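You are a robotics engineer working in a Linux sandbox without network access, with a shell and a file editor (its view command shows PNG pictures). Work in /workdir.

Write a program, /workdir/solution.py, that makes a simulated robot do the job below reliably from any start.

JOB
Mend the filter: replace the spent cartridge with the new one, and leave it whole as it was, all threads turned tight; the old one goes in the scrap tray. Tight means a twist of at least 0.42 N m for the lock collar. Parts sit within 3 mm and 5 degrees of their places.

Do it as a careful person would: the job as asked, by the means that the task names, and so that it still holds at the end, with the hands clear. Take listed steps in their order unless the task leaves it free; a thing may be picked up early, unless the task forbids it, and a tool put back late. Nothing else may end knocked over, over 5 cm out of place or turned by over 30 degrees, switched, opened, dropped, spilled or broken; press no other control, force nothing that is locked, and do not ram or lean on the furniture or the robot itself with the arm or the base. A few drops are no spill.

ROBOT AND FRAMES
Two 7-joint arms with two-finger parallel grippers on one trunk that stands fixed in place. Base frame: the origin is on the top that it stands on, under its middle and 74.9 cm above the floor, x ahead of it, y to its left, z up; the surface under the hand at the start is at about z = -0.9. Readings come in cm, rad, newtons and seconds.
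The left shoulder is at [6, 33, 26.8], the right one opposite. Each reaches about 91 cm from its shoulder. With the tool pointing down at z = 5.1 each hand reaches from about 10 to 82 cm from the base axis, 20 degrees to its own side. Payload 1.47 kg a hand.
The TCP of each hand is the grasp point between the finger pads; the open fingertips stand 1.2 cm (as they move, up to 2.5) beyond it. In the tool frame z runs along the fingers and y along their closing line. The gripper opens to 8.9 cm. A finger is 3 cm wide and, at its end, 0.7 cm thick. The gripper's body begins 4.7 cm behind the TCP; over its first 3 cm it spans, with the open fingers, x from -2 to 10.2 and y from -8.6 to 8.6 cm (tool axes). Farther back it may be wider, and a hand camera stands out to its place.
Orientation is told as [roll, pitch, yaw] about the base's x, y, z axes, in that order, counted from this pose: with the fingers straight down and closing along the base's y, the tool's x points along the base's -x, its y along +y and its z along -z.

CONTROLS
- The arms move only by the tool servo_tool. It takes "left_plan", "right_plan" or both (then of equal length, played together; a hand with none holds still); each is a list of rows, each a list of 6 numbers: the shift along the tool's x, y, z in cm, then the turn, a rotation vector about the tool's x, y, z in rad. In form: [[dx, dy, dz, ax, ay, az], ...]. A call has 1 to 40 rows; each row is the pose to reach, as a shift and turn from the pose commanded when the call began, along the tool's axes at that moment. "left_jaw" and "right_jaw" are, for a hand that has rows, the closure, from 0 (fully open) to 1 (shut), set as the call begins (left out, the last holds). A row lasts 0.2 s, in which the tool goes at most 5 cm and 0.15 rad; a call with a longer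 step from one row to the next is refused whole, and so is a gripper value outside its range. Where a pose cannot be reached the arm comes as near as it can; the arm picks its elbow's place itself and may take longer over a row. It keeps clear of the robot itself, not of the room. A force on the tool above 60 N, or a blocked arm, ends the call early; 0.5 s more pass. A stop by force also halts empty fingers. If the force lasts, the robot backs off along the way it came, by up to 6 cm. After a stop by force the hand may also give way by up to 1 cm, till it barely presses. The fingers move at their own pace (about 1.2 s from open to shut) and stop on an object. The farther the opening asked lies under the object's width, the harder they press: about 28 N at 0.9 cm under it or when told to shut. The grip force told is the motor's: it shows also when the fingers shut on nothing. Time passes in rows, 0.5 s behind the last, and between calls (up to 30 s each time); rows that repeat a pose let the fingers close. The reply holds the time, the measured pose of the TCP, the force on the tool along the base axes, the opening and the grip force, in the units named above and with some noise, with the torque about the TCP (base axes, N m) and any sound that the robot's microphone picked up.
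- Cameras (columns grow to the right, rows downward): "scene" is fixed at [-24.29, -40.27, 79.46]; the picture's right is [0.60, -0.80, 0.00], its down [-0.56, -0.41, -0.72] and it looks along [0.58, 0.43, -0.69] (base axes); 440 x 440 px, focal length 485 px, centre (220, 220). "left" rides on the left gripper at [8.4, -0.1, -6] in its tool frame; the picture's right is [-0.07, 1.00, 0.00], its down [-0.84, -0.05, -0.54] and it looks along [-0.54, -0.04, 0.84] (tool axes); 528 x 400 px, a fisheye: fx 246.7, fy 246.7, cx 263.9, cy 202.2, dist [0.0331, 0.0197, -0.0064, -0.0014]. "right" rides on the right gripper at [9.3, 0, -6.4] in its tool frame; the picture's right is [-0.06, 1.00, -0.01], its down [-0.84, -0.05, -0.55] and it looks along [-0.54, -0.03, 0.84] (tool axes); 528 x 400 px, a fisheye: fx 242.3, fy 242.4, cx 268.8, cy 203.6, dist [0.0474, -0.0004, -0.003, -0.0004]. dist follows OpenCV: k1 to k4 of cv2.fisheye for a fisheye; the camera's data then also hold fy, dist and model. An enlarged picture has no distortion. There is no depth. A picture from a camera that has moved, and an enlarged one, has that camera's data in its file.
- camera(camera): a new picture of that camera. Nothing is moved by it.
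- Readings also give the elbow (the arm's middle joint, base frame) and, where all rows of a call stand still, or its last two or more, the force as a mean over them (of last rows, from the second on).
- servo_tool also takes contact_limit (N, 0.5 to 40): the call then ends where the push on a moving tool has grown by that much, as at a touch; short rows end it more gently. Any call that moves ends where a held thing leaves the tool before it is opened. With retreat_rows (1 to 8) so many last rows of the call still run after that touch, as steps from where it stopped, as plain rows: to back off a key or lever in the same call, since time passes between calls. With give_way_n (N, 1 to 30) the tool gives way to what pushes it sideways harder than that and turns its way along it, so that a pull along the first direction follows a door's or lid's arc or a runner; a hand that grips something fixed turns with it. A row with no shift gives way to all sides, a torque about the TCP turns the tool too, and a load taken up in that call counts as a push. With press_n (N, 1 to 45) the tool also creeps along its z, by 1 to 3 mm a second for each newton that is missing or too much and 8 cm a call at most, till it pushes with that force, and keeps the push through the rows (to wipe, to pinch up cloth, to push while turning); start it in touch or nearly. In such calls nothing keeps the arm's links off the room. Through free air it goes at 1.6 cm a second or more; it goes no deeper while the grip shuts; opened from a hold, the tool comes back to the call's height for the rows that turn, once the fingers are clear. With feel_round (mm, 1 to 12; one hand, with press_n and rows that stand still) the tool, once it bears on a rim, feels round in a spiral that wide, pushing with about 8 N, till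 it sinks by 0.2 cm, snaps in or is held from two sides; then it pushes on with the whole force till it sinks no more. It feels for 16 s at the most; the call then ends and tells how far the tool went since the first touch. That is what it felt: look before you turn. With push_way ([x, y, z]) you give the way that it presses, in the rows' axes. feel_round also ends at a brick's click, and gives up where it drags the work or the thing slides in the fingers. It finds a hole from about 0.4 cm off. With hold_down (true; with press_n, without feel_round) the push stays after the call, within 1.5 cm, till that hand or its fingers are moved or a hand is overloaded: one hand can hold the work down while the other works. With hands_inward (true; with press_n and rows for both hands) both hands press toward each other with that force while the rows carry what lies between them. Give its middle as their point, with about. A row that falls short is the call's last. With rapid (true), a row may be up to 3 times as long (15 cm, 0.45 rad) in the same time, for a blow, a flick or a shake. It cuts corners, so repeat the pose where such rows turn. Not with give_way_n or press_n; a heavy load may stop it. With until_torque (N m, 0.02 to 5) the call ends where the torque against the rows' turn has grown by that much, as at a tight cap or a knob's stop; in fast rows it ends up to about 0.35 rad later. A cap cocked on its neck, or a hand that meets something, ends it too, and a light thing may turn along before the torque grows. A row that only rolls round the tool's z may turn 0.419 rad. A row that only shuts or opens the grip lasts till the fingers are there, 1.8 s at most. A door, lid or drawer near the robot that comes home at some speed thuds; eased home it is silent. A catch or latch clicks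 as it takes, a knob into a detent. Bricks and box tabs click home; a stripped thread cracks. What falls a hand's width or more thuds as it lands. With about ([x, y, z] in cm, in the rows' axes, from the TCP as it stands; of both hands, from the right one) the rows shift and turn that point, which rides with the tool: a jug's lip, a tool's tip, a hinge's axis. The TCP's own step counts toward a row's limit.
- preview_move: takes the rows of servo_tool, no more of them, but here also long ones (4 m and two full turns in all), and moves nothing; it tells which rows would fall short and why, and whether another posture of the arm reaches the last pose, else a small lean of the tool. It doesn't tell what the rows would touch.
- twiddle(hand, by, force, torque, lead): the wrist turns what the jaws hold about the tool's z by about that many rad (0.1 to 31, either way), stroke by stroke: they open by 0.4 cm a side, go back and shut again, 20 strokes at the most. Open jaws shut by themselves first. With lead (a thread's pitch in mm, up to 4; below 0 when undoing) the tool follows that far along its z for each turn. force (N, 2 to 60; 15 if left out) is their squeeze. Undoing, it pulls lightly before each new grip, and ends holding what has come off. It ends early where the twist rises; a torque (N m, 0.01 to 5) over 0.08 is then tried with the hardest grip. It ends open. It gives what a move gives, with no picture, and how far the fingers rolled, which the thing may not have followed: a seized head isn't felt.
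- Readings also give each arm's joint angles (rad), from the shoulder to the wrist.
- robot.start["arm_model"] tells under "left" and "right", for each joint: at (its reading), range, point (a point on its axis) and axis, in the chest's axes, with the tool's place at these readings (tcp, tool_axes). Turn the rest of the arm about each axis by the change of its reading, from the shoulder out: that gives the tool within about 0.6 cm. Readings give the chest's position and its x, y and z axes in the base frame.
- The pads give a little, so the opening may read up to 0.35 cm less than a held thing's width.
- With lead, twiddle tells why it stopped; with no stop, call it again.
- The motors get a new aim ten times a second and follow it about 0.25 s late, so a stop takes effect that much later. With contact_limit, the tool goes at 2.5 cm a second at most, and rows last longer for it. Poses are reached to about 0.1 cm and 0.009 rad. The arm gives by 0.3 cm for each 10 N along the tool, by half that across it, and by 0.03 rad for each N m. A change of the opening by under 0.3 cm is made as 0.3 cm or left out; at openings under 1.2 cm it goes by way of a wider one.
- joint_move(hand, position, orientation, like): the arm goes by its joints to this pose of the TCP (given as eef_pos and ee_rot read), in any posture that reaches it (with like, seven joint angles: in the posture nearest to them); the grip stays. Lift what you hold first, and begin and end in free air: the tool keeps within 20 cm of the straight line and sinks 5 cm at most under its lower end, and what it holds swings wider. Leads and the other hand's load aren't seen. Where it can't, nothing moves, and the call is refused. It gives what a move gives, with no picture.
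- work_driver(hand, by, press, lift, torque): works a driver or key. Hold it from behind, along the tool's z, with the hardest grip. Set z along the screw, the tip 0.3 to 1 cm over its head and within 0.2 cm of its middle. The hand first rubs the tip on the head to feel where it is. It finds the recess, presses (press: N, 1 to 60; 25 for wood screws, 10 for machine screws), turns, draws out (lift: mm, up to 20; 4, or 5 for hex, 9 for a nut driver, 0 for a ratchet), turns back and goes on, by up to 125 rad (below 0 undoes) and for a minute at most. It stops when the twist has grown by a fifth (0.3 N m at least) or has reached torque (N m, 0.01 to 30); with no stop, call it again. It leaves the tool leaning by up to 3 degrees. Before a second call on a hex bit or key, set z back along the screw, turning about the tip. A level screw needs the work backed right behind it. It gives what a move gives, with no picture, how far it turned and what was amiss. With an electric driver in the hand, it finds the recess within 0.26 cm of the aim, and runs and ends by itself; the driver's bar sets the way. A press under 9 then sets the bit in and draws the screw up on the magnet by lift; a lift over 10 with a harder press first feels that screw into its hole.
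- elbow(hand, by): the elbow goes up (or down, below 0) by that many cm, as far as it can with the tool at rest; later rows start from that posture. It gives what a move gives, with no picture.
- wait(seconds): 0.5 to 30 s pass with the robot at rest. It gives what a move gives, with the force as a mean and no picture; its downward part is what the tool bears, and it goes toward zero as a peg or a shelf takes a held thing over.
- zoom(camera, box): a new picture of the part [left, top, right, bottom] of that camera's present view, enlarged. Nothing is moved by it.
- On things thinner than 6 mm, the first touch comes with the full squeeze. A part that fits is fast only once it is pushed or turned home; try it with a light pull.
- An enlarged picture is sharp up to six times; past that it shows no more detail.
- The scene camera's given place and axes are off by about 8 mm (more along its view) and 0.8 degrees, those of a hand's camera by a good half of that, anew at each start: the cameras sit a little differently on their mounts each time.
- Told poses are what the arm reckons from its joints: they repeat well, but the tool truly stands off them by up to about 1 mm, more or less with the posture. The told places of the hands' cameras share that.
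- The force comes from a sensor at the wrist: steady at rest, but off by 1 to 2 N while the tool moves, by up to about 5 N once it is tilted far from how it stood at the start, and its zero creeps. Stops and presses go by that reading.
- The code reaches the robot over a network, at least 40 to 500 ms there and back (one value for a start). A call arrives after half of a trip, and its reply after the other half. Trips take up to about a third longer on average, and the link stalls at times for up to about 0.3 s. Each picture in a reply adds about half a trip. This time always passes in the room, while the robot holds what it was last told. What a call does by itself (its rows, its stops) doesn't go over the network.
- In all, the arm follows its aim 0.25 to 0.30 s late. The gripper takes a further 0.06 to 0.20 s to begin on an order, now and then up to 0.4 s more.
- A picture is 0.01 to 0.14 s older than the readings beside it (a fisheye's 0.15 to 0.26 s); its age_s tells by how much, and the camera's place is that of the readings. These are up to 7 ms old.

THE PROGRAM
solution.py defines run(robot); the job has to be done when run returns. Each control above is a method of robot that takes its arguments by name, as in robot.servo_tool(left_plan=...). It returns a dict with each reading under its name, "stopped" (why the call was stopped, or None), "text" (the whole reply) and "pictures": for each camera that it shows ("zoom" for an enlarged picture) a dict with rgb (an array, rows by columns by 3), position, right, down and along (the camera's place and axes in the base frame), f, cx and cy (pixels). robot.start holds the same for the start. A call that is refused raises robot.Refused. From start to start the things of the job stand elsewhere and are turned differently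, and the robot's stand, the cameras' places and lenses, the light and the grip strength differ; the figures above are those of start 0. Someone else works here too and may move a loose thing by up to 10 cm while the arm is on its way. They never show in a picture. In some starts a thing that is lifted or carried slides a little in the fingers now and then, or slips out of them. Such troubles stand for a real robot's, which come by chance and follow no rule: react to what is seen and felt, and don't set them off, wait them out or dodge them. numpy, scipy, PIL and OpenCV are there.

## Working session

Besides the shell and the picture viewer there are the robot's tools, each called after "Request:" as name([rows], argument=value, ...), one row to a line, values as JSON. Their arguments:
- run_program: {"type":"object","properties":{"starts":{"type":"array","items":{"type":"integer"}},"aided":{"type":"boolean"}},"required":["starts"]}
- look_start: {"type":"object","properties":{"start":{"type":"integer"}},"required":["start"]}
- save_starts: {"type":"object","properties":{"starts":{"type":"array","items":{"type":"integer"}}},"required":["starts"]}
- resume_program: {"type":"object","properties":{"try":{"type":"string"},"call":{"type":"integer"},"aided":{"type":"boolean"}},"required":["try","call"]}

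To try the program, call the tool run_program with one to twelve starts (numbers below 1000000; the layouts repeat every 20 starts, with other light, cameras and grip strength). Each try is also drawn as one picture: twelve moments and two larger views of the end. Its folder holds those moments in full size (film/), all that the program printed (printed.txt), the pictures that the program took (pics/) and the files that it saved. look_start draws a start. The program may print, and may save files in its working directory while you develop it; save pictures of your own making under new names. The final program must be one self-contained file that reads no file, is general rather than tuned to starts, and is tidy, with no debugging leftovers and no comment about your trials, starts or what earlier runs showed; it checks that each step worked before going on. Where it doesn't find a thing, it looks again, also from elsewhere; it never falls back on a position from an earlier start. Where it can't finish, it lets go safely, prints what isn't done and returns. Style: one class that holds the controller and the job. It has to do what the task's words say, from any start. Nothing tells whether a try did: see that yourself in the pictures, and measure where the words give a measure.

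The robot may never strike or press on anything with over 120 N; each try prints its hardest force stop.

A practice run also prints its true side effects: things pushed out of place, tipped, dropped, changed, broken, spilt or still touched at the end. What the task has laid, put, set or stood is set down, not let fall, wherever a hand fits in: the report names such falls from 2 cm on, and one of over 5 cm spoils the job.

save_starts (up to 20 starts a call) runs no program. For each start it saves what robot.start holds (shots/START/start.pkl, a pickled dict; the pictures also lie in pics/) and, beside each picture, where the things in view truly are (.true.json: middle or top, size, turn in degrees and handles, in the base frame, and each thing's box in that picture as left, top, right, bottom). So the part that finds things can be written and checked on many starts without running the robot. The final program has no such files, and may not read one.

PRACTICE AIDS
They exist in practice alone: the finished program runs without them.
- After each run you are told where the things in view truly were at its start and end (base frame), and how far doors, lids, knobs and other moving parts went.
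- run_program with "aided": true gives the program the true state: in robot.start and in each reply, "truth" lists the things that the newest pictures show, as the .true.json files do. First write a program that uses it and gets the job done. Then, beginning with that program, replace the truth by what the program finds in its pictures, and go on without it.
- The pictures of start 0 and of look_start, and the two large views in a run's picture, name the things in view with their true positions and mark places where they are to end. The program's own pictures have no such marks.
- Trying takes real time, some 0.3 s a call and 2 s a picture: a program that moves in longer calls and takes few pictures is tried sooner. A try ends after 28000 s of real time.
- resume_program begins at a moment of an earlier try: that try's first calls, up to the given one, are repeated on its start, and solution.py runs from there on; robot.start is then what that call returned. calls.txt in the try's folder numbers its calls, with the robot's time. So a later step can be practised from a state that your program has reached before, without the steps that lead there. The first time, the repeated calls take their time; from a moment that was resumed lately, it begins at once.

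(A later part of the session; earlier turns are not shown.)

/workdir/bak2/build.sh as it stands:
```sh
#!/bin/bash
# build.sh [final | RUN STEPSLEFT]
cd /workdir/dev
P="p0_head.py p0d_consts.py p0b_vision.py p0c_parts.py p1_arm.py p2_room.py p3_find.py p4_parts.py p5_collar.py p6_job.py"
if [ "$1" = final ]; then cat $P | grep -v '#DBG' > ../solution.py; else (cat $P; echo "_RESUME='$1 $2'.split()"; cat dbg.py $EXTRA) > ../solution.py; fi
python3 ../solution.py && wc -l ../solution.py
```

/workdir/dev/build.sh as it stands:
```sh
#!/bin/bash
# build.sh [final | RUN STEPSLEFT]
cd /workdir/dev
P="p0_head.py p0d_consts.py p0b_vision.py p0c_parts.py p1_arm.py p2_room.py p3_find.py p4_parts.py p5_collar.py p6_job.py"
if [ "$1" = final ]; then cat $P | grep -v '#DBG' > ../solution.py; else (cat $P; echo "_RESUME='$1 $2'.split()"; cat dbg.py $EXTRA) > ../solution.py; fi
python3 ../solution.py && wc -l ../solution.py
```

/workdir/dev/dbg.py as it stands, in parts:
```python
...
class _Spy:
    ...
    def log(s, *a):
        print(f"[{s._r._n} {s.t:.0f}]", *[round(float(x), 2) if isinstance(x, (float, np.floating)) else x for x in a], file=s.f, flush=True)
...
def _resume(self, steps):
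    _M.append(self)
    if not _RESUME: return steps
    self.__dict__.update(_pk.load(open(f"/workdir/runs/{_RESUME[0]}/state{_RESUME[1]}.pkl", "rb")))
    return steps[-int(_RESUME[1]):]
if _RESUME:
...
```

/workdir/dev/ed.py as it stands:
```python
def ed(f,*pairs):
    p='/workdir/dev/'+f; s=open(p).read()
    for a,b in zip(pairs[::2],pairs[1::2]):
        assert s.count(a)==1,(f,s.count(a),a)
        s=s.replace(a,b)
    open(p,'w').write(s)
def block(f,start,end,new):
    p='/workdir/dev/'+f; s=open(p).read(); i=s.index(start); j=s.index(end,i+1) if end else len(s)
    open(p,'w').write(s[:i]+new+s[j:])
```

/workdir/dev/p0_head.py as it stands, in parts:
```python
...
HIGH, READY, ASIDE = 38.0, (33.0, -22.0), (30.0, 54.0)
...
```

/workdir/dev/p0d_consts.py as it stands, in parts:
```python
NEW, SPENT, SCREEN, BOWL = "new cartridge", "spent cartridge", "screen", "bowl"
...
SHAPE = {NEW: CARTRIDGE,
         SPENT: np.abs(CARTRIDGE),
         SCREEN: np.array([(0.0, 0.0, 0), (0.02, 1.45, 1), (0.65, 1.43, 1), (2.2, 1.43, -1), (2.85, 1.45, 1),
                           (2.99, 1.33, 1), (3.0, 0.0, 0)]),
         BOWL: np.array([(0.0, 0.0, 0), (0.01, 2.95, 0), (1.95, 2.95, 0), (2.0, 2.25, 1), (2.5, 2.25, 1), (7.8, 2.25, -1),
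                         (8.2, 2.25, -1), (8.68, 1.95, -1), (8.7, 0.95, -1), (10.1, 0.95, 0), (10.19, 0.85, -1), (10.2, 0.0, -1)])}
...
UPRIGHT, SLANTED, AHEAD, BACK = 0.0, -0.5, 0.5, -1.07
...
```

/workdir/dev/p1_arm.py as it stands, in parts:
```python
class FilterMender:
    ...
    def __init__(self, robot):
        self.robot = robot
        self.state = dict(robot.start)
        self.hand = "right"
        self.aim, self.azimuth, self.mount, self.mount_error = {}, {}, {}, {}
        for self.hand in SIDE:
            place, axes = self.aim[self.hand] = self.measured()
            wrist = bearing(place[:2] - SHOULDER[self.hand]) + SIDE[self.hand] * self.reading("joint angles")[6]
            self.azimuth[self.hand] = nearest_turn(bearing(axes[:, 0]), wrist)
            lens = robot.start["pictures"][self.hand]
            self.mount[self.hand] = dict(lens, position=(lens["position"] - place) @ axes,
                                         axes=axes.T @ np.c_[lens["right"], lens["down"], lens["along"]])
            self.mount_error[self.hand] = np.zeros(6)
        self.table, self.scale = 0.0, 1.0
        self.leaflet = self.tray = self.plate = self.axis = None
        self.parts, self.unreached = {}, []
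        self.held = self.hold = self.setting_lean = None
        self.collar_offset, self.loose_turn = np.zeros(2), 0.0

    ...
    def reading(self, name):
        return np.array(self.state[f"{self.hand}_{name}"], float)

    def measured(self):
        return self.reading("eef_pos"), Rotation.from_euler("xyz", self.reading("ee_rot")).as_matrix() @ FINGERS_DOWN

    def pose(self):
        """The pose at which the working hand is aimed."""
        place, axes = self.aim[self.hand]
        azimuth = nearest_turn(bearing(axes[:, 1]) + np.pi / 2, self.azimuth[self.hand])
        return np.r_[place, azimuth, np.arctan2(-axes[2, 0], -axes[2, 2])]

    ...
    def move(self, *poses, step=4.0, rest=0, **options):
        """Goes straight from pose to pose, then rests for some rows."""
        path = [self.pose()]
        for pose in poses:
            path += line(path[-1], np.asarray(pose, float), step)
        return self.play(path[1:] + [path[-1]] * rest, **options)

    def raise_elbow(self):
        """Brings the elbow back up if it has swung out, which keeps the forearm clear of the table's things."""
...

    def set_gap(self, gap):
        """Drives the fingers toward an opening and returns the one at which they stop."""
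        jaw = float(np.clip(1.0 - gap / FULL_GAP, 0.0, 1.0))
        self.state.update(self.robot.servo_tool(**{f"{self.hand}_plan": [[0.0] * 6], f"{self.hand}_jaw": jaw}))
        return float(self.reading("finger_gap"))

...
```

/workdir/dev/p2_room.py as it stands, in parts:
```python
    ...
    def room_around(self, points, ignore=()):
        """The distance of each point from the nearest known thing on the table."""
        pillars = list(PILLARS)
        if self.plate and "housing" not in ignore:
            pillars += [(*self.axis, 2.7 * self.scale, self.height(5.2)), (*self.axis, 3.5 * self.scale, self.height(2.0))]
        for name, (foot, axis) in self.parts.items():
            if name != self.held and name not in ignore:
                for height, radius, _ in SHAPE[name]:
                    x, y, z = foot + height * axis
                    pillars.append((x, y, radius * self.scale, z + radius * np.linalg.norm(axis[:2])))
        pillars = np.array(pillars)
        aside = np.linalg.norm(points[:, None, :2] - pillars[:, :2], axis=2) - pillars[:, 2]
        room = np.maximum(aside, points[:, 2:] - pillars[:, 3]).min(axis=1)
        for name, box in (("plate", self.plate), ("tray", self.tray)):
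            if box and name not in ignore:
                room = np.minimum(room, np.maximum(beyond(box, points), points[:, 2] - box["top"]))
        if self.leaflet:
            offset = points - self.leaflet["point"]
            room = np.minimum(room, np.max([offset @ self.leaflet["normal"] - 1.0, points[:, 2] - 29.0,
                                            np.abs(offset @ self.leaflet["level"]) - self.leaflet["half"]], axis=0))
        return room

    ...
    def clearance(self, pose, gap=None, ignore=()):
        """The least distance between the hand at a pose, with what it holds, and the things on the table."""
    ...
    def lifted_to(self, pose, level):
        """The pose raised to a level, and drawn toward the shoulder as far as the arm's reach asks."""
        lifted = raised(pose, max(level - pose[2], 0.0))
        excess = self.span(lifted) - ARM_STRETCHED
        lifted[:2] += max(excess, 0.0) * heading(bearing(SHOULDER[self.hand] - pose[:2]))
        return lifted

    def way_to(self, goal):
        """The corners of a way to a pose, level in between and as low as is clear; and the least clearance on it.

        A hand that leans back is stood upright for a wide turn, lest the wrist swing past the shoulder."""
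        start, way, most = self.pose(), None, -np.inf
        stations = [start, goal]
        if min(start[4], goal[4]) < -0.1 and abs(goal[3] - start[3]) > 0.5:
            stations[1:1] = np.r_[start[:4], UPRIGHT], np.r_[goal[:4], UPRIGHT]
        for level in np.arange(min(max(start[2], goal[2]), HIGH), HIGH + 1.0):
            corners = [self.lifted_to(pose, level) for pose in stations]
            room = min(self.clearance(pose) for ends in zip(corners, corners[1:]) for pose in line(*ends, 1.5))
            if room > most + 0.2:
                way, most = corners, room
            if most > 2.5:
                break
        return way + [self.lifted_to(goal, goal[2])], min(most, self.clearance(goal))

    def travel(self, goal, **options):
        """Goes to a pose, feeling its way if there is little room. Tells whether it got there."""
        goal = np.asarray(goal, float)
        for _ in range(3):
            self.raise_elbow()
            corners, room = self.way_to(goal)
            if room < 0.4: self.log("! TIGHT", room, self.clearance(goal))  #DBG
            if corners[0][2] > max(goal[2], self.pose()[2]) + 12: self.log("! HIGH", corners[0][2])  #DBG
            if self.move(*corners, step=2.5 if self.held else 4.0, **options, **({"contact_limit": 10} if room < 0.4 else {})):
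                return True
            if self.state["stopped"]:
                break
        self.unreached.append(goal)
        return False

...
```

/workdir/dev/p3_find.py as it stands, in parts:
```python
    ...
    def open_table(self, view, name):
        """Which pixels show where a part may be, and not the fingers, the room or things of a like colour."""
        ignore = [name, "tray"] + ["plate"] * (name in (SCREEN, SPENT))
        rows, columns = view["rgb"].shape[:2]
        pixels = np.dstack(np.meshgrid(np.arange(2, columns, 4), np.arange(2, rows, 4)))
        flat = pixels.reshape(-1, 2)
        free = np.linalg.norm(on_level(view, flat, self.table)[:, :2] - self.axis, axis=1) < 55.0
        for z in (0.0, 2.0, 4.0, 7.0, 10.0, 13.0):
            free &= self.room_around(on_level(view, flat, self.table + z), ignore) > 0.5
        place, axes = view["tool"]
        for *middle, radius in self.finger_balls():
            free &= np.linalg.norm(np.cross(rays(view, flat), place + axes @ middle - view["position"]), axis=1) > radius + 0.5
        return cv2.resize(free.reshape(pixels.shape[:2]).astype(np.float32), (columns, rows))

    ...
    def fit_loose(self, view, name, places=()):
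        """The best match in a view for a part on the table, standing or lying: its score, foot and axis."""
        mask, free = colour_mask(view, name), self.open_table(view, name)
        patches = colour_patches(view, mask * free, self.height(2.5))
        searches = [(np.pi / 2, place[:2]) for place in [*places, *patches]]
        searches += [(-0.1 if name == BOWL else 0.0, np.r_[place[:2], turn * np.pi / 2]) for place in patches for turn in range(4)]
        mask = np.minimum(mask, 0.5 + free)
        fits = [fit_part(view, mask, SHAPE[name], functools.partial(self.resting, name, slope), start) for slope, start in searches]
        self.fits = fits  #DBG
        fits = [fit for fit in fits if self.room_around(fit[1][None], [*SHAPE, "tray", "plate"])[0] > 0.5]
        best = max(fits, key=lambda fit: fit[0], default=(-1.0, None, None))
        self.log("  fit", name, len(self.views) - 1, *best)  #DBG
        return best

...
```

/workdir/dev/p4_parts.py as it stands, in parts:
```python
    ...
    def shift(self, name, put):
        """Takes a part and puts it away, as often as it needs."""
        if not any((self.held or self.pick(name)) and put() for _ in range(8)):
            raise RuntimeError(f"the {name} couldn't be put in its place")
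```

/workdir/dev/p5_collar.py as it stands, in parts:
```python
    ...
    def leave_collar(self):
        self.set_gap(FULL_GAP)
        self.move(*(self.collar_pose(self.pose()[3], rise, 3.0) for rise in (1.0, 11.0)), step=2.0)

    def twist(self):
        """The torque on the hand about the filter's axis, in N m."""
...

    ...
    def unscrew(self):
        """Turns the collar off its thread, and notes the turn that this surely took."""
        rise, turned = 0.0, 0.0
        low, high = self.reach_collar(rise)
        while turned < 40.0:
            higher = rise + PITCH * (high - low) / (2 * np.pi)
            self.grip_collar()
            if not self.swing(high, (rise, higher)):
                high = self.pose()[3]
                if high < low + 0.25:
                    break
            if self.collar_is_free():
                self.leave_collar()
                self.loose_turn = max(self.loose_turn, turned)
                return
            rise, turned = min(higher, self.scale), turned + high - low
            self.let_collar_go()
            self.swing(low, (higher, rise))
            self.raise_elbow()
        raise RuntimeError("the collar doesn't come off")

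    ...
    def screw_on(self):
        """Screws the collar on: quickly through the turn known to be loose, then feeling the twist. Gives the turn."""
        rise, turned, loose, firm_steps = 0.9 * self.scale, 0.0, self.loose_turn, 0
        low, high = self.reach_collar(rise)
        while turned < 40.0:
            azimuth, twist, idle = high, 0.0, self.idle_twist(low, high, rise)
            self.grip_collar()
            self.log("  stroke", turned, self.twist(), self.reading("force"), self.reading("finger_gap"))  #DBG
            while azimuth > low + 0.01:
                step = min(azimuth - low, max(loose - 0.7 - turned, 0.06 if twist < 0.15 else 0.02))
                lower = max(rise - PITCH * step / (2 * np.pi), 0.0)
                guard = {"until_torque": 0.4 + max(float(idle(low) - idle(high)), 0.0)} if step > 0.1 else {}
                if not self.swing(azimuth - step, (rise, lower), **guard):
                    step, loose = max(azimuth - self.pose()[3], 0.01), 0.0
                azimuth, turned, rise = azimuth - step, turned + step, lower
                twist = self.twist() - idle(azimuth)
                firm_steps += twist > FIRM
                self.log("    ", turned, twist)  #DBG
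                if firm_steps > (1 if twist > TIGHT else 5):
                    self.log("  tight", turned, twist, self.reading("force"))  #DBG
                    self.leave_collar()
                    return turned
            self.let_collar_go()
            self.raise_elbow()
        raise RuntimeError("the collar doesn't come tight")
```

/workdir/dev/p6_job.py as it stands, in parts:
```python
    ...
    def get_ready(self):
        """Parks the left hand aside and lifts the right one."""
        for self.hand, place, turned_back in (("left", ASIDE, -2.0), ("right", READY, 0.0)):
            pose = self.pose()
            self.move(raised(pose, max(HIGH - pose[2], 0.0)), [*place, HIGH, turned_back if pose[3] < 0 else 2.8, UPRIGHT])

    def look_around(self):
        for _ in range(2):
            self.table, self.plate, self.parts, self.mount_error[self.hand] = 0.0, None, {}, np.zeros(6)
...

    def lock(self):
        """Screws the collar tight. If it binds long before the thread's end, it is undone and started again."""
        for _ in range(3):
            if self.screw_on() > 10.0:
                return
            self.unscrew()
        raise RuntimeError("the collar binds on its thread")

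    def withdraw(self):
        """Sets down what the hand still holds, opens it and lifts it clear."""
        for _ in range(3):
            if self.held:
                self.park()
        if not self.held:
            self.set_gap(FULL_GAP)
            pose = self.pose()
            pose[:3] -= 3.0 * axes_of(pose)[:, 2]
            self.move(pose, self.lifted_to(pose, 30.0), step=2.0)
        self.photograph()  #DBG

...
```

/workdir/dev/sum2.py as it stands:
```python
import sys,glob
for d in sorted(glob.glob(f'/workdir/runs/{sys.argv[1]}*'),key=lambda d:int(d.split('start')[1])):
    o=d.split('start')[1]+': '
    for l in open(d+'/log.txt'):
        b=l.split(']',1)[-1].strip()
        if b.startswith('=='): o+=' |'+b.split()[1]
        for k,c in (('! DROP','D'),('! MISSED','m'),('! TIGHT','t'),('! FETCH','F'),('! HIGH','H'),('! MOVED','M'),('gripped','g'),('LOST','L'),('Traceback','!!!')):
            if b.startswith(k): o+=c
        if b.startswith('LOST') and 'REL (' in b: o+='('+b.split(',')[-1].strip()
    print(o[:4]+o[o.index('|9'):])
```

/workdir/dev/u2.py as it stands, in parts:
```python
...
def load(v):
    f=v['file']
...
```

View /workdir/pics/m.png

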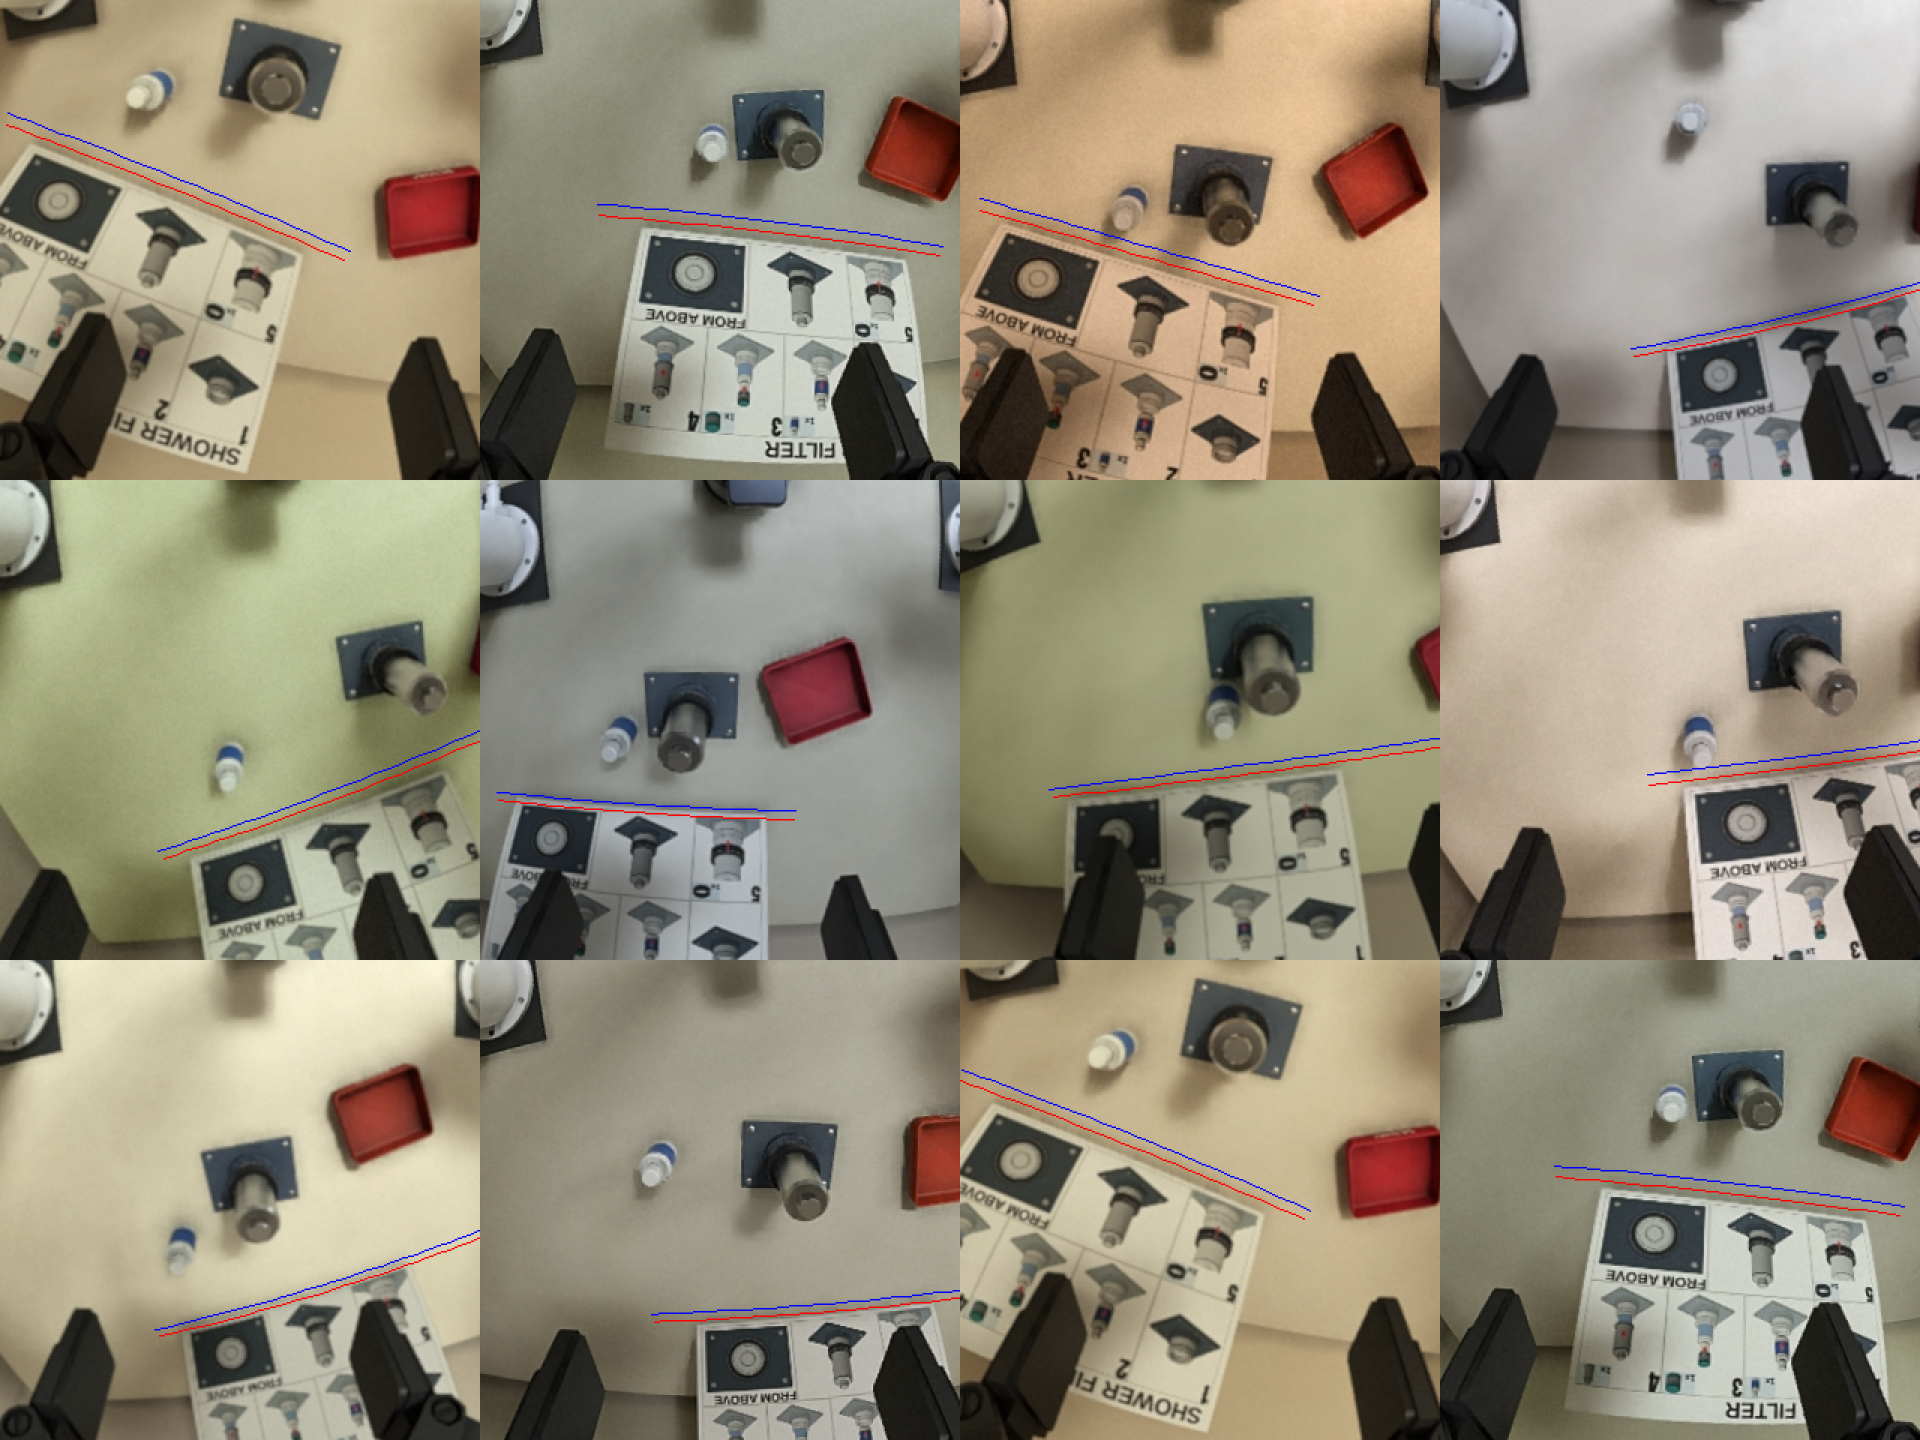

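```bash
cd /workdir && cat > /tmp/e.py <<'E'
exec(open('dev/ed.py').read())
ed('p2_room.py','''            room = np.minimum(room, np.max([offset @ self.leaflet["normal"] - 1.0, points[:, 2] - 29.0,
                                            np.abs(offset @ self.leaflet["level"]) - self.leaflet["half"]], axis=0))
''','''            outside = np.max([offset @ self.leaflet["normal"] - 1.0, points[:, 2] - 29.0,
                              np.abs(offset @ self.leaflet["level"]) - self.leaflet["half"]], axis=0)
            room = np.minimum(room, outside + 3.5 * ("leaflet's border" in ignore))
''',
'''        start, way, most = self.pose(), None, -np.inf
''','''        start, ways = self.pose(), []
''',
'''            if room > most + 0.2:
                way, most = corners, room
            if most > 2.5:
                break
        return way + [self.lifted_to(goal, goal[2])], min(most, self.clearance(goal))
''','''            ways.append((min(room, 2.5, 3.0 * room) - 0.08 * level, corners, room))
            if room > 2.5:
                break
        _, corners, room = max(ways, key=lambda way: way[0])
        return corners + [self.lifted_to(goal, goal[2])], min(room, self.clearance(goal))
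''',
'''            self.raise_elbow()
            corners, room''','''            self.unwind()
            self.raise_elbow()
            corners, room''')
ed('p3_find.py','''ignore = [name, "tray"] + ["plate"]''','''ignore = [name, "tray", "leaflet's border"] + ["plate"]''',
'''[*SHAPE, "tray", "plate"])[0] > 0.5]''','''[*SHAPE, "tray", "plate", "leaflet's border"])[0] > 0.5]''')
ed('p1_arm.py','''    def set_gap(self, gap):''','''    def unwind(self):
        """Takes an arm with an empty hand back to its ready posture if the wrist has flipped over."""
        roll, bend = self.reading("joint angles")[4:6]
        if abs(roll) > np.pi / 2 and bend < 0.0 and not self.held:
            azimuth, position, orientation, joints = self.ready[self.hand]
            self.move(self.lifted_to(self.pose(), HIGH))
            self.log("! UNWIND", self.reading("joint angles"))  #DBG
            with contextlib.suppress(self.robot.Refused):
                self.state.update(self.robot.joint_move(hand=self.hand, position=position, orientation=orientation, like=joints))
                self.aim[self.hand], self.azimuth[self.hand] = self.measured(), azimuth
                self.log("  unwound", self.reading("joint angles"), self.state["stopped"])  #DBG

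    def set_gap(self, gap):''',
'''self.aim, self.azimuth, self.mount, self.mount_error = {}, {}, {}, {}''','''self.aim, self.azimuth, self.ready, self.mount, self.mount_error = {}, {}, {}, {}, {}''')
ed('p6_job.py','''turned_back if pose[3] < 0 else 2.8, UPRIGHT])
''','''turned_back if pose[3] < 0 else 2.8, UPRIGHT])
            readings = [self.reading(name).tolist() for name in ("eef_pos", "ee_rot", "joint angles")]
            self.ready.setdefault(self.hand, [self.pose()[3], *readings])
''')
block('p6_job.py','    def lock(self):','    def withdraw','''    def lock(self):
        """Screws the collar tight. If it binds early or doesn't take the thread, it is undone and set on anew."""
        for _ in range(3):
            if self.screw_on():
                return
            self.unscrew()
            self.shift(BOWL, self.insert)
        raise RuntimeError("the collar doesn't run tight on its thread")

''')
ed('p5_collar.py','''        """Screws the collar on: quickly through the turn known to be loose, then feeling the twist. Gives the turn."""''',
'''        """Screws the collar on: quickly through the turn known to be loose, then feeling the twist.

        Tells whether it came tight, and not before it had run down its thread."""''',
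'''        while turned < 40.0:
            azimuth, twist''','''        while turned < 32.0:
            azimuth, twist''',
'''                    return turned
''','''                    return turned > 10.0
''',
'''        raise RuntimeError("the collar doesn't come tight")
''','''        self.leave_collar()
        return False

''')
E
python3 /tmp/e.py; cat dev/ed.py; sed -i "s/('! FETCH','F'),/('! FETCH','F'),('! UNWIND','U'),/" dev/sum2.py; sed -i 's/    return steps\[-int(_RESUME\[1\]):\]/    self.__dict__.setdefault("ready", {"right": [2.8, [33,-22,38], [0,0,2.8-np.pi], [0.8,-0.3,-0.3,2.2,-0.1,1.3,-2.2]]})\n&/' dev/dbg.py; dev/build.sh 034_start110 1; python3 - <<'E'
import pickle,glob
for f in sorted(glob.glob('/workdir/shots/*/start.pkl'))[:20]:
    s=pickle.load(open(f,'rb')); print(s['right_joint angles'],s['left_joint angles'])
E
```

```text
def ed(f,*pairs):
    p='/workdir/dev/'+f; s=open(p).read()
    for a,b in zip(pairs[::2],pairs[1::2]):
        assert s.count(a)==1,(f,s.count(a),a)
        s=s.replace(a,b)
    open(p,'w').write(s)
def block(f,start,end,new):
    p='/workdir/dev/'+f; s=open(p).read(); i=s.index(start); j=s.index(end,i+1) if end else len(s)
    open(p,'w').write(s[:i]+new+s[j:])
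1262 ../solution.py
[1.124, -0.536, -0.667, 2.246, -0.33, 1.346, -2.534] [0.846, -0.264, -0.175, 2.011, -0.045, 1.391, -2.454]
[0.759, -0.241, -0.094, 1.847, -0.023, 1.534, -2.473] [1.246, -0.597, -0.492, 1.929, -0.272, 1.747, -2.36]
[1.112, -0.527, -0.426, 2.014, -0.209, 1.613, -2.412] [1.138, -0.497, -0.469, 2.189, -0.22, 1.407, -2.386]
[0.473, 0.119, 0.208, 1.728, -0.026, 1.299, -2.456] [1.379, -0.958, -0.798, 2.075, -0.644, 1.796, -2.461]
[1.126, -0.543, -0.639, 2.154, -0.316, 1.445, -2.541] [0.763, -0.37, -0.152, 2.11, -0.056, 1.4, -2.51]
[0.995, -0.356, -0.321, 1.932, -0.11, 1.55, -2.445] [0.826, -0.539, -0.445, 2.204, -0.225, 1.436, -2.674]
[-1.068, -0.326, 0.82, 2.119, 0.25, 1.258, 2.789] [0.745, -0.316, 0.068, 1.929, 0.021, 1.529, -2.332]
[1.306, -1.094, -0.74, 2.225, -0.665, 1.817, -2.419] [0.623, -0.232, 0.035, 2.005, 0.009, 1.37, -2.487]
[0.902, -0.305, -0.243, 2.129, -0.075, 1.311, -2.452] [1.62, -0.724, -0.915, 2.089, -0.553, 1.55, -2.281]
[1.042, -0.721, -0.405, 2.192, -0.264, 1.627, -2.426] [0.89, -0.297, -0.22, 1.995, -0.065, 1.438, -2.456]
[0.984, -0.374, -0.325, 2.1, -0.119, 1.4, -2.44] [1.119, -0.546, -0.447, 2.133, -0.227, 1.513, -2.398]
[1.15, -0.379, -0.653, 2.135, -0.234, 1.319, -2.55] [1.112, -0.534, -0.442, 2.131, -0.22, 1.503, -2.4]
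[1.049, -0.681, -0.407, 2.168, -0.25, 1.611, -2.424] [0.625, -0.211, 0.03, 1.799, 0.005, 1.553, -2.487]
[1.04, -0.766, -0.391, 2.149, -0.267, 1.714, -2.431] [0.73, -0.29, 0.093, 1.876, 0.026, 1.553, -2.32]
[1.119, -0.552, -0.433, 2.046, -0.227, 1.606, -2.405] [1.164, -0.623, -0.468, 2.107, -0.267, 1.602, -2.375]
[1.155, -0.346, -0.665, 2.169, -0.222, 1.258, -2.553] [0.895, -0.319, -0.237, 1.906, -0.073, 1.546, -2.468]
[0.709, -0.291, 0.115, 1.929, 0.033, 1.501, -2.325] [-0.911, -0.354, 0.623, 2.059, 0.208, 1.377, 2.786]
[0.18, 0.298, 0.482, 1.524, -0.14, 1.354, -2.468] [-0.63, -0.188, 0.37, 2.016, 0.07, 1.302, 2.855]
[0.663, -0.052, 0.084, 1.581, 0.003, 1.613, -2.396] [-0.873, -0.654, 0.408, 2.08, 0.244, 1.672, 2.625]
[1.216, -0.812, -0.876, 2.213, -0.593, 1.529, -2.59] [0.705, -0.26, 0.129, 1.85, 0.031, 1.546, -2.313]
```

Request:
resume_program(try="034_start110", call=374, aided=true)

```text
start 110: the program ran to its end; ended at 1695 s after 587 calls; force stops 0; side effects: none; picture: runs/036_start110/film.png
truly, at the start (base frame, cm): new cartridge middle [37.8, -8.8, 4.6], turned 22.0 degrees; filter bowl middle [31.0, -3.4, 10.9], turned -94.0 degrees; lock collar middle [31.0, -3.4, 5.3], turned -94.0 degrees; scrap top [35.1, 24.6, 0.2], turned -62.0 degrees; leaflet middle [62.1, -15.4, 13.5], turned -91.0 degrees; scrap tray middle [35.1, 24.6, 1.4], turned -62.0 degrees
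truly, at the end (base frame, cm): filter bowl middle [31.0, -3.4, 10.9], turned 74.0 degrees; lock collar middle [31.0, -3.4, 5.3], turned 40.0 degrees; spent cartridge middle [35.2, 24.5, 5.0], turned -98.0 degrees; scrap top [35.1, 24.6, 0.2], turned -62.0 degrees; leaflet middle [62.1, -15.4, 13.5], turned -91.0 degrees; scrap tray middle [35.1, 24.6, 1.4], turned -62.0 degrees
```

```bash
cd /workdir && grep -v '^\[[0-9]* [0-9]*\]      [0-9]' runs/036_start110/log.txt | cut -c1-160 | grep -v idle; grep '^\[[0-9]* [0-9]*\]      [0-9]' runs/036_start110/log.txt | tail -12
```

```text
[1 729]       T filter bowl [31.0, -3.2, 10.9] tilt 0 [5.4, 16.4]
[1 729]       T lock collar [31.0, -3.3, 5.3] tilt 0 [4.2, 6.4]
[1 729]       T spent cartridge [35.2, 24.5, 5.0] tilt 0 [0.2, 9.7]
[1 729]       T scrap tray [35.1, 24.6, 1.4] tilt 0 [-0.2, 2.9]
[1 729]       T leaflet [62.1, -15.4, 13.5] tilt 0 [-0.2, 27.2]
[1 729] == 1 screw the lock collar tight call 0
[1 729] sweep [-105.   -7.]
[1 729] ! TIGHT 0.34 0.34
[9 754]   stroke 0.0 -0.04 [-1.8 -0.3 -0.7] 6.4
[17 770]   stroke 1.7 -0.09 [-1.5 -0.5 -0.4] 6.4
[25 786]   stroke 3.4 -0.09 [-1.6 -0.5 -0.3] 6.28
[33 802]   stroke 5.1 -0.14 [-1.5 -1.  -0.8] 6.4
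[41 818]   stroke 6.8 -0.04 [-1.4 -0.2 -0.7] 6.4
[49 834]   stroke 8.5 -0.12 [-1.6 -0.8 -0.9] 6.28
[57 850]   stroke 10.2 -0.11 [-1.7 -0.7 -0.6] 6.4
[65 866]   stroke 11.9 -0.07 [-1.4 -0.3 -0.3] 6.4
[73 882]   stroke 13.6 0.01 [-0.8  0.1  0. ] 6.32
[81 898]   stroke 15.3 -0.07 [-1.5 -0.5 -0.3] 6.4
[89 915]   stroke 17.0 -0.04 [-1.3 -0.2 -0.2] 6.4
[121 958]   stroke 18.7 -0.01 [-1.4  0.  -0.6] 6.32
[157 1005]   stroke 20.4 -0.05 [-1.4 -0.3 -0.5] 6.4
[193 1053]   stroke 22.1 -0.02 [-1.4  0.  -0.2] 6.36
[229 1100]   stroke 23.8 -0.01 [-1.5  0.  -0.3] 6.32
[265 1147]   stroke 25.5 -0.05 [-1.4 -0.3 -0.2] 6.4
[301 1195]   stroke 27.2 0.03 [-1.7  0.5 -0.6] 6.36
[329 1229]       T lock collar [31.1, -3.4, 5.3] tilt 1 [4.2, 6.5]
[337 1242]   stroke 28.9 -0.01 [-1.3 -0.1 -0.4] 6.32
[373 1290]   stroke 30.6 -0.0 [-1.3  0.1 -0.5] 6.4
[405 1330] sweep [-105.   -7.]
[409 1344]       T lock collar [30.9, -3.4, 5.4] tilt 0 [4.3, 6.5]
[410 1346]       T lock collar [31.0, -3.4, 6.2] tilt 0 [5.2, 7.3]
[411 1347]   short [32.25 -3.6   5.91 -0.13  0.83] [32.3  -3.56  6.57 -0.13  0.83] None
[411 1347]   pull 12.1 0.66 [ 0.05 -0.08] [-5.8 -4.6 17.2] [0.24 0.53 0.35 1.96 0.35 1.35 0.53]
[413 1353]   short [30.73 -4.63  5.91 -1.83  0.83] [30.69 -4.62  5.23 -1.84  0.83] None
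[415 1359]       T lock collar [31.0, -3.5, 7.0] tilt 0 [5.9, 8.1]
[416 1361]       T lock collar [31.0, -3.4, 7.4] tilt 0 [6.3, 8.5]
[417 1362]       T lock collar [31.0, -3.4, 7.0] tilt 0 [5.9, 8.1]
[417 1362]   pull -0.2 0.45 [ 0.06 -0.09] [-1.4  0.2 -0.9] [0.24 0.54 0.35 1.97 0.35 1.33 0.52]
[418 1364]       T lock collar [31.0, -3.4, 6.2] tilt 0 [5.2, 7.3]
[424 1376]    gripped [31.   -3.34 12.84] F [-0.9 -0.6  0.8] gap 4.8 23.8 REL (array([ 0.02, -0.04, -0.05]), 0)
[425 1382]       T filter bowl [30.9, -3.3, 20.1] tilt 1 [14.6, 25.7]
[425 1382]       T lock collar [31.1, -3.3, 14.6] tilt 1 [13.4, 15.7]
[427 1383]       T new cartridge [31.0, -3.4, 8.8] tilt 0 [4.1, 13.6]
[427 1383]    carry [30.96 -3.33 25.78] F [-0.6 -0.4 -0.9] gap 4.76 21.8 REL (array([-0.03, -0.04,  3.69]), 1)
[429 1385]    carried [30.96 -3.33 25.78] F [-0.5 -0.6 -0.7] gap 4.76 22.3 REL (array([-0.03, -0.04,  3.69]), 1)
[431 1392]       T filter bowl [30.9, -3.3, 10.9] tilt 0 [5.4, 16.4]
[431 1392]       T lock collar [31.0, -3.4, 6.2] tilt 0 [5.2, 7.3]
[431 1392]   short [30.99 -3.35 12.72  0.27  0.  ] [31.06 -3.32 16.58  0.27 -0.  ] stopped in row 25 (right hand): TOUCH
[432 1392]    lowered [31.06 -3.32 16.58] F [-0.5 -0.1  1. ] gap 4.76 22.1 REL (array([-0.14, -0.04,  3.69]), 0)
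[432 1392]   left 3.74
[434 1399]   pressed 6 [0.08 0.01 3.75 0.01 0.01] [-1.6 -1.2  5.3]
[435 1404]   pressed 2 [ 0.04 -0.04  3.73 -0.    0.01] [-1.5 -1.1  2.9]
[436 1409]       T filter bowl [30.9, -3.4, 22.0] tilt 1 [16.5, 27.6]
[436 1409]       T lock collar [31.1, -3.3, 16.4] tilt 1 [15.3, 17.6]
[437 1409]    carry [30.92 -3.43 27.7 ] F [-0.9 -0.1 -0.7] gap 4.76 22.4 REL (array([-0.02, -0.01,  3.71]), 1)
[438 1413]       T filter bowl [25.0, -16.9, 5.4] tilt 1 [-0.1, 11.0]
[438 1413]       T lock collar [25.1, -16.8, 0.9] tilt 0 [-0.2, 2.0]
[439 1413]    carried [ 25.01 -16.89  11.12] F [-1.1 -0.7 -0.4] gap 4.76 22.9 REL (array([-0.03,  0.04,  3.63]), 1)
[441 1416]       T filter bowl [25.0, -16.8, 5.3] tilt 1 [-0.2, 10.8]
[441 1416]   short [ 25.   -16.85   3.88   0.25   0.  ] [ 25.06 -16.85  11.02   0.26  -0.01] stopped in row 2 (right hand): TOUCH
[442 1416]    lowered [ 25.06 -16.85  11.02] F [-1.3 -0.7 -0.4] gap 4.76 22.3 REL (array([-0.07, -0.04,  3.73]), 1)
[442 1416]   left 3.79
[447 1423]   elbow 7.01 [ -9.11 -41.59  51.  ] [ 0.56 -0.8   0.14  2.76  0.1   1.18  0.36] [-0.01 -0.01 -0.02] None
[449 1424]   fit bowl 8 0.28 [ 25.02 -16.87  -0.26] [-0.    0.    1.08]
[451 1428]   fit bowl 9 0.27 [ 25.06 -16.89  -0.26] [-0.    0.    1.08]
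[455 1436]    gripped [ 25.06 -16.89   7.25] F [-0.7 -0.5  0. ] gap 4.76 22.7 REL (array([ 0.04,  0.02, -0.06]), 0)
[456 1439]       T filter bowl [25.1, -16.8, 7.8] tilt 0 [2.3, 13.3]
[456 1439]       T lock collar [25.1, -16.8, 2.2] tilt 0 [1.1, 3.3]
[458 1440]    carry [ 25.09 -16.84   9.73] F [-0.8  0.1 -0.4] gap 4.76 22.6 REL (array([ 0.02, -0.04, -0.08]), 0)
[459 1444]       T filter bowl [30.9, -3.2, 23.8] tilt 0 [18.3, 29.3]
[459 1444]       T lock collar [30.9, -3.2, 18.2] tilt 0 [17.1, 19.3]
[460 1444]       T sediment screen [31.0, -3.4, 12.4] tilt 0 [10.8, 14.0]
[460 1444]    carried [30.91 -3.29 25.76] F [-1.  -0.5 -0.8] gap 4.76 23.1 REL (array([-0.01,  0.01, -0.05]), 0)
[462 1454]       T filter bowl [31.0, -3.3, 11.8] tilt 0 [6.3, 17.3]
[462 1454]       T lock collar [31.0, -3.4, 6.2] tilt 0 [5.2, 7.3]
[462 1454]   short [30.99 -3.35 12.74  0.27  0.  ] [30.99 -3.38 13.75  0.27 -0.  ] stopped in row 35 (right hand): TOUCH
[463 1454]    lowered [30.99 -3.38 13.75] F [-0.6  0.2 -0.7] gap 4.76 22.3 REL (array([ 0.03, -0.07, -0.06]), 0)
[463 1454]   left 0.89
[465 1460]       T filter bowl [31.0, -3.3, 10.9] tilt 0 [5.4, 16.4]
[465 1460]   short [30.99 -3.38 13.75  0.27 -0.  ] [31.02 -3.38 12.88  0.27 -0.01] None
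[465 1460]   pressed 6 [ 0.03 -0.03  0.02  0.   -0.01] [-0.3  0.4  5.2]
[466 1465]   pressed 2 [-0.03 -0.15  0.    0.   -0.  ] [-0.6 -0.2  0.2]
[467 1465]    seated [30.96 -3.5  12.86] F [-0.6 -0.2  0.2] gap 4.76 22.9 REL (array([ 0.06, -0.08, -0.05]), 0)
[473 1476]   short [30.99 -3.35 15.8   0.27  0.  ] [31.02 -3.32 18.78  0.27 -0.  ] stopped in row 12 (right hand): TOUCH
[474 1478]   top -0.02
[474 1478] sweep [-105.   -7.]
[474 1478] ! TIGHT 0.36 0.36
[482 1501]   stroke 0.0 0.0 [-0.9  0.3 -0.5] 6.36
[490 1517]   stroke 1.7 -0.03 [-1.4  0.1  0. ] 6.32
[498 1533]   stroke 3.4 -0.05 [-1.  -0.3 -0.4] 6.4
[506 1549]   stroke 5.1 0.0 [-0.4  0.1 -0.9] 6.4
[514 1565]   stroke 6.8 0.0 [-0.7  0.2 -0.3] 6.32
[522 1581]   stroke 8.5 0.02 [-0.8  0.3 -0.3] 6.4
[530 1597]   stroke 10.2 0.01 [-1.1  0.3 -0.5] 6.4
[538 1613]   stroke 11.9 0.0 [-1.4  0.3 -0.2] 6.32
[546 1629]   stroke 13.6 -0.02 [-1.3  0.  -0.7] 6.4
[554 1645]   stroke 15.3 0.04 [-0.8  0.5 -0.1] 6.4
[562 1661]   stroke 17.0 0.01 [-0.4  0.  -0.2] 6.28
[583 1687]   tight 18.34 0.88 [ 3.9 -1.4  0.9]
[572 1674]      17.84 0.04
[573 1675]      17.9 0.02
[574 1676]      17.96 -0.01
[575 1677]      18.02 0.1
[576 1678]      18.08 0.09
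[577 1680]      18.14 0.11
[578 1681]      18.2 0.08
[579 1682]      18.26 0.37
[580 1683]      18.28 0.49
[581 1684]      18.3 0.65
[582 1686]      18.32 0.72
[583 1687]      18.34 0.88
```

```bash
cd /workdir && grep -E '==|DROP|LOST|T sediment' runs/033_start104/log.txt | cut -c1-140 | tail -22; grep -E '==' runs/034_start100/log.txt runs/034_start108/log.txt | tail -22
```

```text
[31 58] == 9 make room round the filter call 30
[31 58] == 8 unscrew the lock collar call 30
[178 360] == 7 take the bowl off call 177
[190 387]       T sediment screen [28.6, -1.1, 11.6] tilt 0 [10.1, 13.2]
[199 403] == 6 take the screen off call 198
[205 417]       T sediment screen [28.6, -1.1, 16.9] tilt 0 [15.3, 18.4]
[208 422]       T sediment screen [16.6, 6.4, 5.0] tilt 0 [3.5, 6.6]
[211 429]       T sediment screen [16.6, 6.5, 1.1] tilt 0 [-0.4, 2.7]
[216 434] == 5 put the spent cartridge in the scrap tray call 215
[239 472] == 4 put the new cartridge in call 238
[249 493] ! DROP new cartridge [29.15 -5.53 13.98  2.33  0.  ]
[253 497]    LOST [29.19 -5.6  14.  ] F [-0.2 -0.4 -0.1] gap 2.81 0.0 REL (array([-7.32, -6.01, 11.36]), 90)
[318 636] == 3 put the screen back call 317
[325 651]       T sediment screen [16.6, 6.5, 3.7] tilt 0 [2.2, 5.2]
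[328 656]       T sediment screen [24.5, 1.3, 16.8] tilt 0 [15.3, 18.4]
[328 656] ! DROP screen [24.6   1.49 18.33  1.42  0.  ]
[329 657]       T sediment screen [14.6, 17.4, 1.7] tilt 91 [-0.3, 3.7]
[330 657]       T sediment screen [13.2, 24.9, 1.2] tilt 88 [-1.0, 3.3]
[331 659]       T sediment screen [21.3, 44.2, 1.1] tilt 90 [-1.0, 3.2]
[332 659]       T sediment screen [22.4, 47.0, 1.1] tilt 90 [-0.9, 3.1]
[332 659]    LOST [24.63  1.53 18.32] F [ 0.4 -0.1  0. ] gap 1.98 0.1 REL (array([44.58, -8.95, 15.86]), 90)
[333 661]       T sediment screen [24.6, 52.3, 1.1] tilt 90 [-0.7, 2.9]
runs/034_start100/log.txt:[1 0] == 11 get the hands ready call 0
runs/034_start100/log.txt:[3 5] == 10 find the filter and the new cartridge call 2
runs/034_start100/log.txt:[32 47] == 9 make room round the filter call 31
runs/034_start100/log.txt:[32 47] == 8 unscrew the lock collar call 31
runs/034_start100/log.txt:[143 273] == 7 take the bowl off call 142
runs/034_start100/log.txt:[172 318] == 6 take the screen off call 171
runs/034_start100/log.txt:[213 379] == 5 put the spent cartridge in the scrap tray call 212
runs/034_start108/log.txt:[1 0] == 11 get the hands ready call 0
runs/034_start108/log.txt:[3 5] == 10 find the filter and the new cartridge call 2
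runs/034_start108/log.txt:[29 48] == 9 make room round the filter call 28
runs/034_start108/log.txt:[29 48] == 8 unscrew the lock collar call 28
runs/034_start108/log.txt:[101 214] == 7 take the bowl off call 100
runs/034_start108/log.txt:[123 252] == 6 take the screen off call 122
runs/034_start108/log.txt:[140 277] == 5 put the spent cartridge in the scrap tray call 139
runs/034_start108/log.txt:[174 331] == 4 put the new cartridge in call 173
runs/034_start108/log.txt:[234 429] == 3 put the screen back call 233
```

```bash
cd /workdir && dev/build.sh 034_start108 3
```

```text
1262 ../solution.py
```

Request:
resume_program(try="034_start108", call=233, aided=true)

```text
start 108: the program ran to its end; ended at 893 s after 350 calls; force stops 0; side effects: none; picture: runs/037_start108/film.png
truly, at the start (base frame, cm): new cartridge middle [39.5, -7.2, 3.6], turned 115.0 degrees; filter bowl middle [27.3, 13.2, 9.2], turned -79.0 degrees; lock collar middle [27.3, 13.2, 4.2], turned -79.0 degrees; scrap top [23.6, 32.7, -0.2], turned -97.0 degrees; leaflet middle [60.8, 8.3, 13.0], turned -70.0 degrees; scrap tray middle [23.6, 32.7, 0.9], turned -97.0 degrees
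truly, at the end (base frame, cm): new cartridge middle [27.3, 13.2, 7.4], turned 59.0 degrees; filter bowl middle [27.3, 13.1, 9.2], turned -88.0 degrees; lock collar middle [27.3, 13.2, 4.2], turned -3.0 degrees; spent cartridge middle [23.7, 32.8, 4.0], turned -163.0 degrees; scrap top [23.6, 32.7, -0.2], turned -97.0 degrees; leaflet middle [60.8, 8.3, 13.0], turned -70.0 degrees; scrap tray middle [23.6, 32.7, 0.9], turned -97.0 degrees
```

```bash
cd /workdir && dev/build.sh 034_start100 5
```

```text
1262 ../solution.py
```

Request:
resume_program(try="034_start100", call=212, aided=true)

```text
start 100: the program ran to its end; ended at 850 s after 269 calls; force stops 0; side effects: none; picture: runs/038_start100/film.png
truly, at the start (base frame, cm): new cartridge middle [22.2, -19.1, 3.7], turned -70.0 degrees; filter bowl middle [20.7, -5.0, 9.7], turned -104.0 degrees; lock collar middle [20.7, -5.0, 4.4], turned -104.0 degrees; scrap top [37.8, 16.5, -0.5], turned -76.0 degrees; leaflet middle [46.2, -24.3, 12.6], turned -115.0 degrees; scrap tray middle [37.8, 16.5, 0.6], turned -76.0 degrees
truly, at the end (base frame, cm): new cartridge middle [20.7, -5.0, 7.8], turned -74.0 degrees; filter bowl middle [20.7, -4.9, 9.7], turned -104.0 degrees; lock collar middle [20.7, -5.0, 4.4], turned -47.0 degrees; spent cartridge middle [37.8, 16.6, 4.0], turned -100.0 degrees; scrap top [37.9, 16.5, -0.5], turned -76.0 degrees; leaflet middle [46.2, -24.3, 12.6], turned -115.0 degrees; scrap tray middle [37.9, 16.5, 0.6], turned -76.0 degrees
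```

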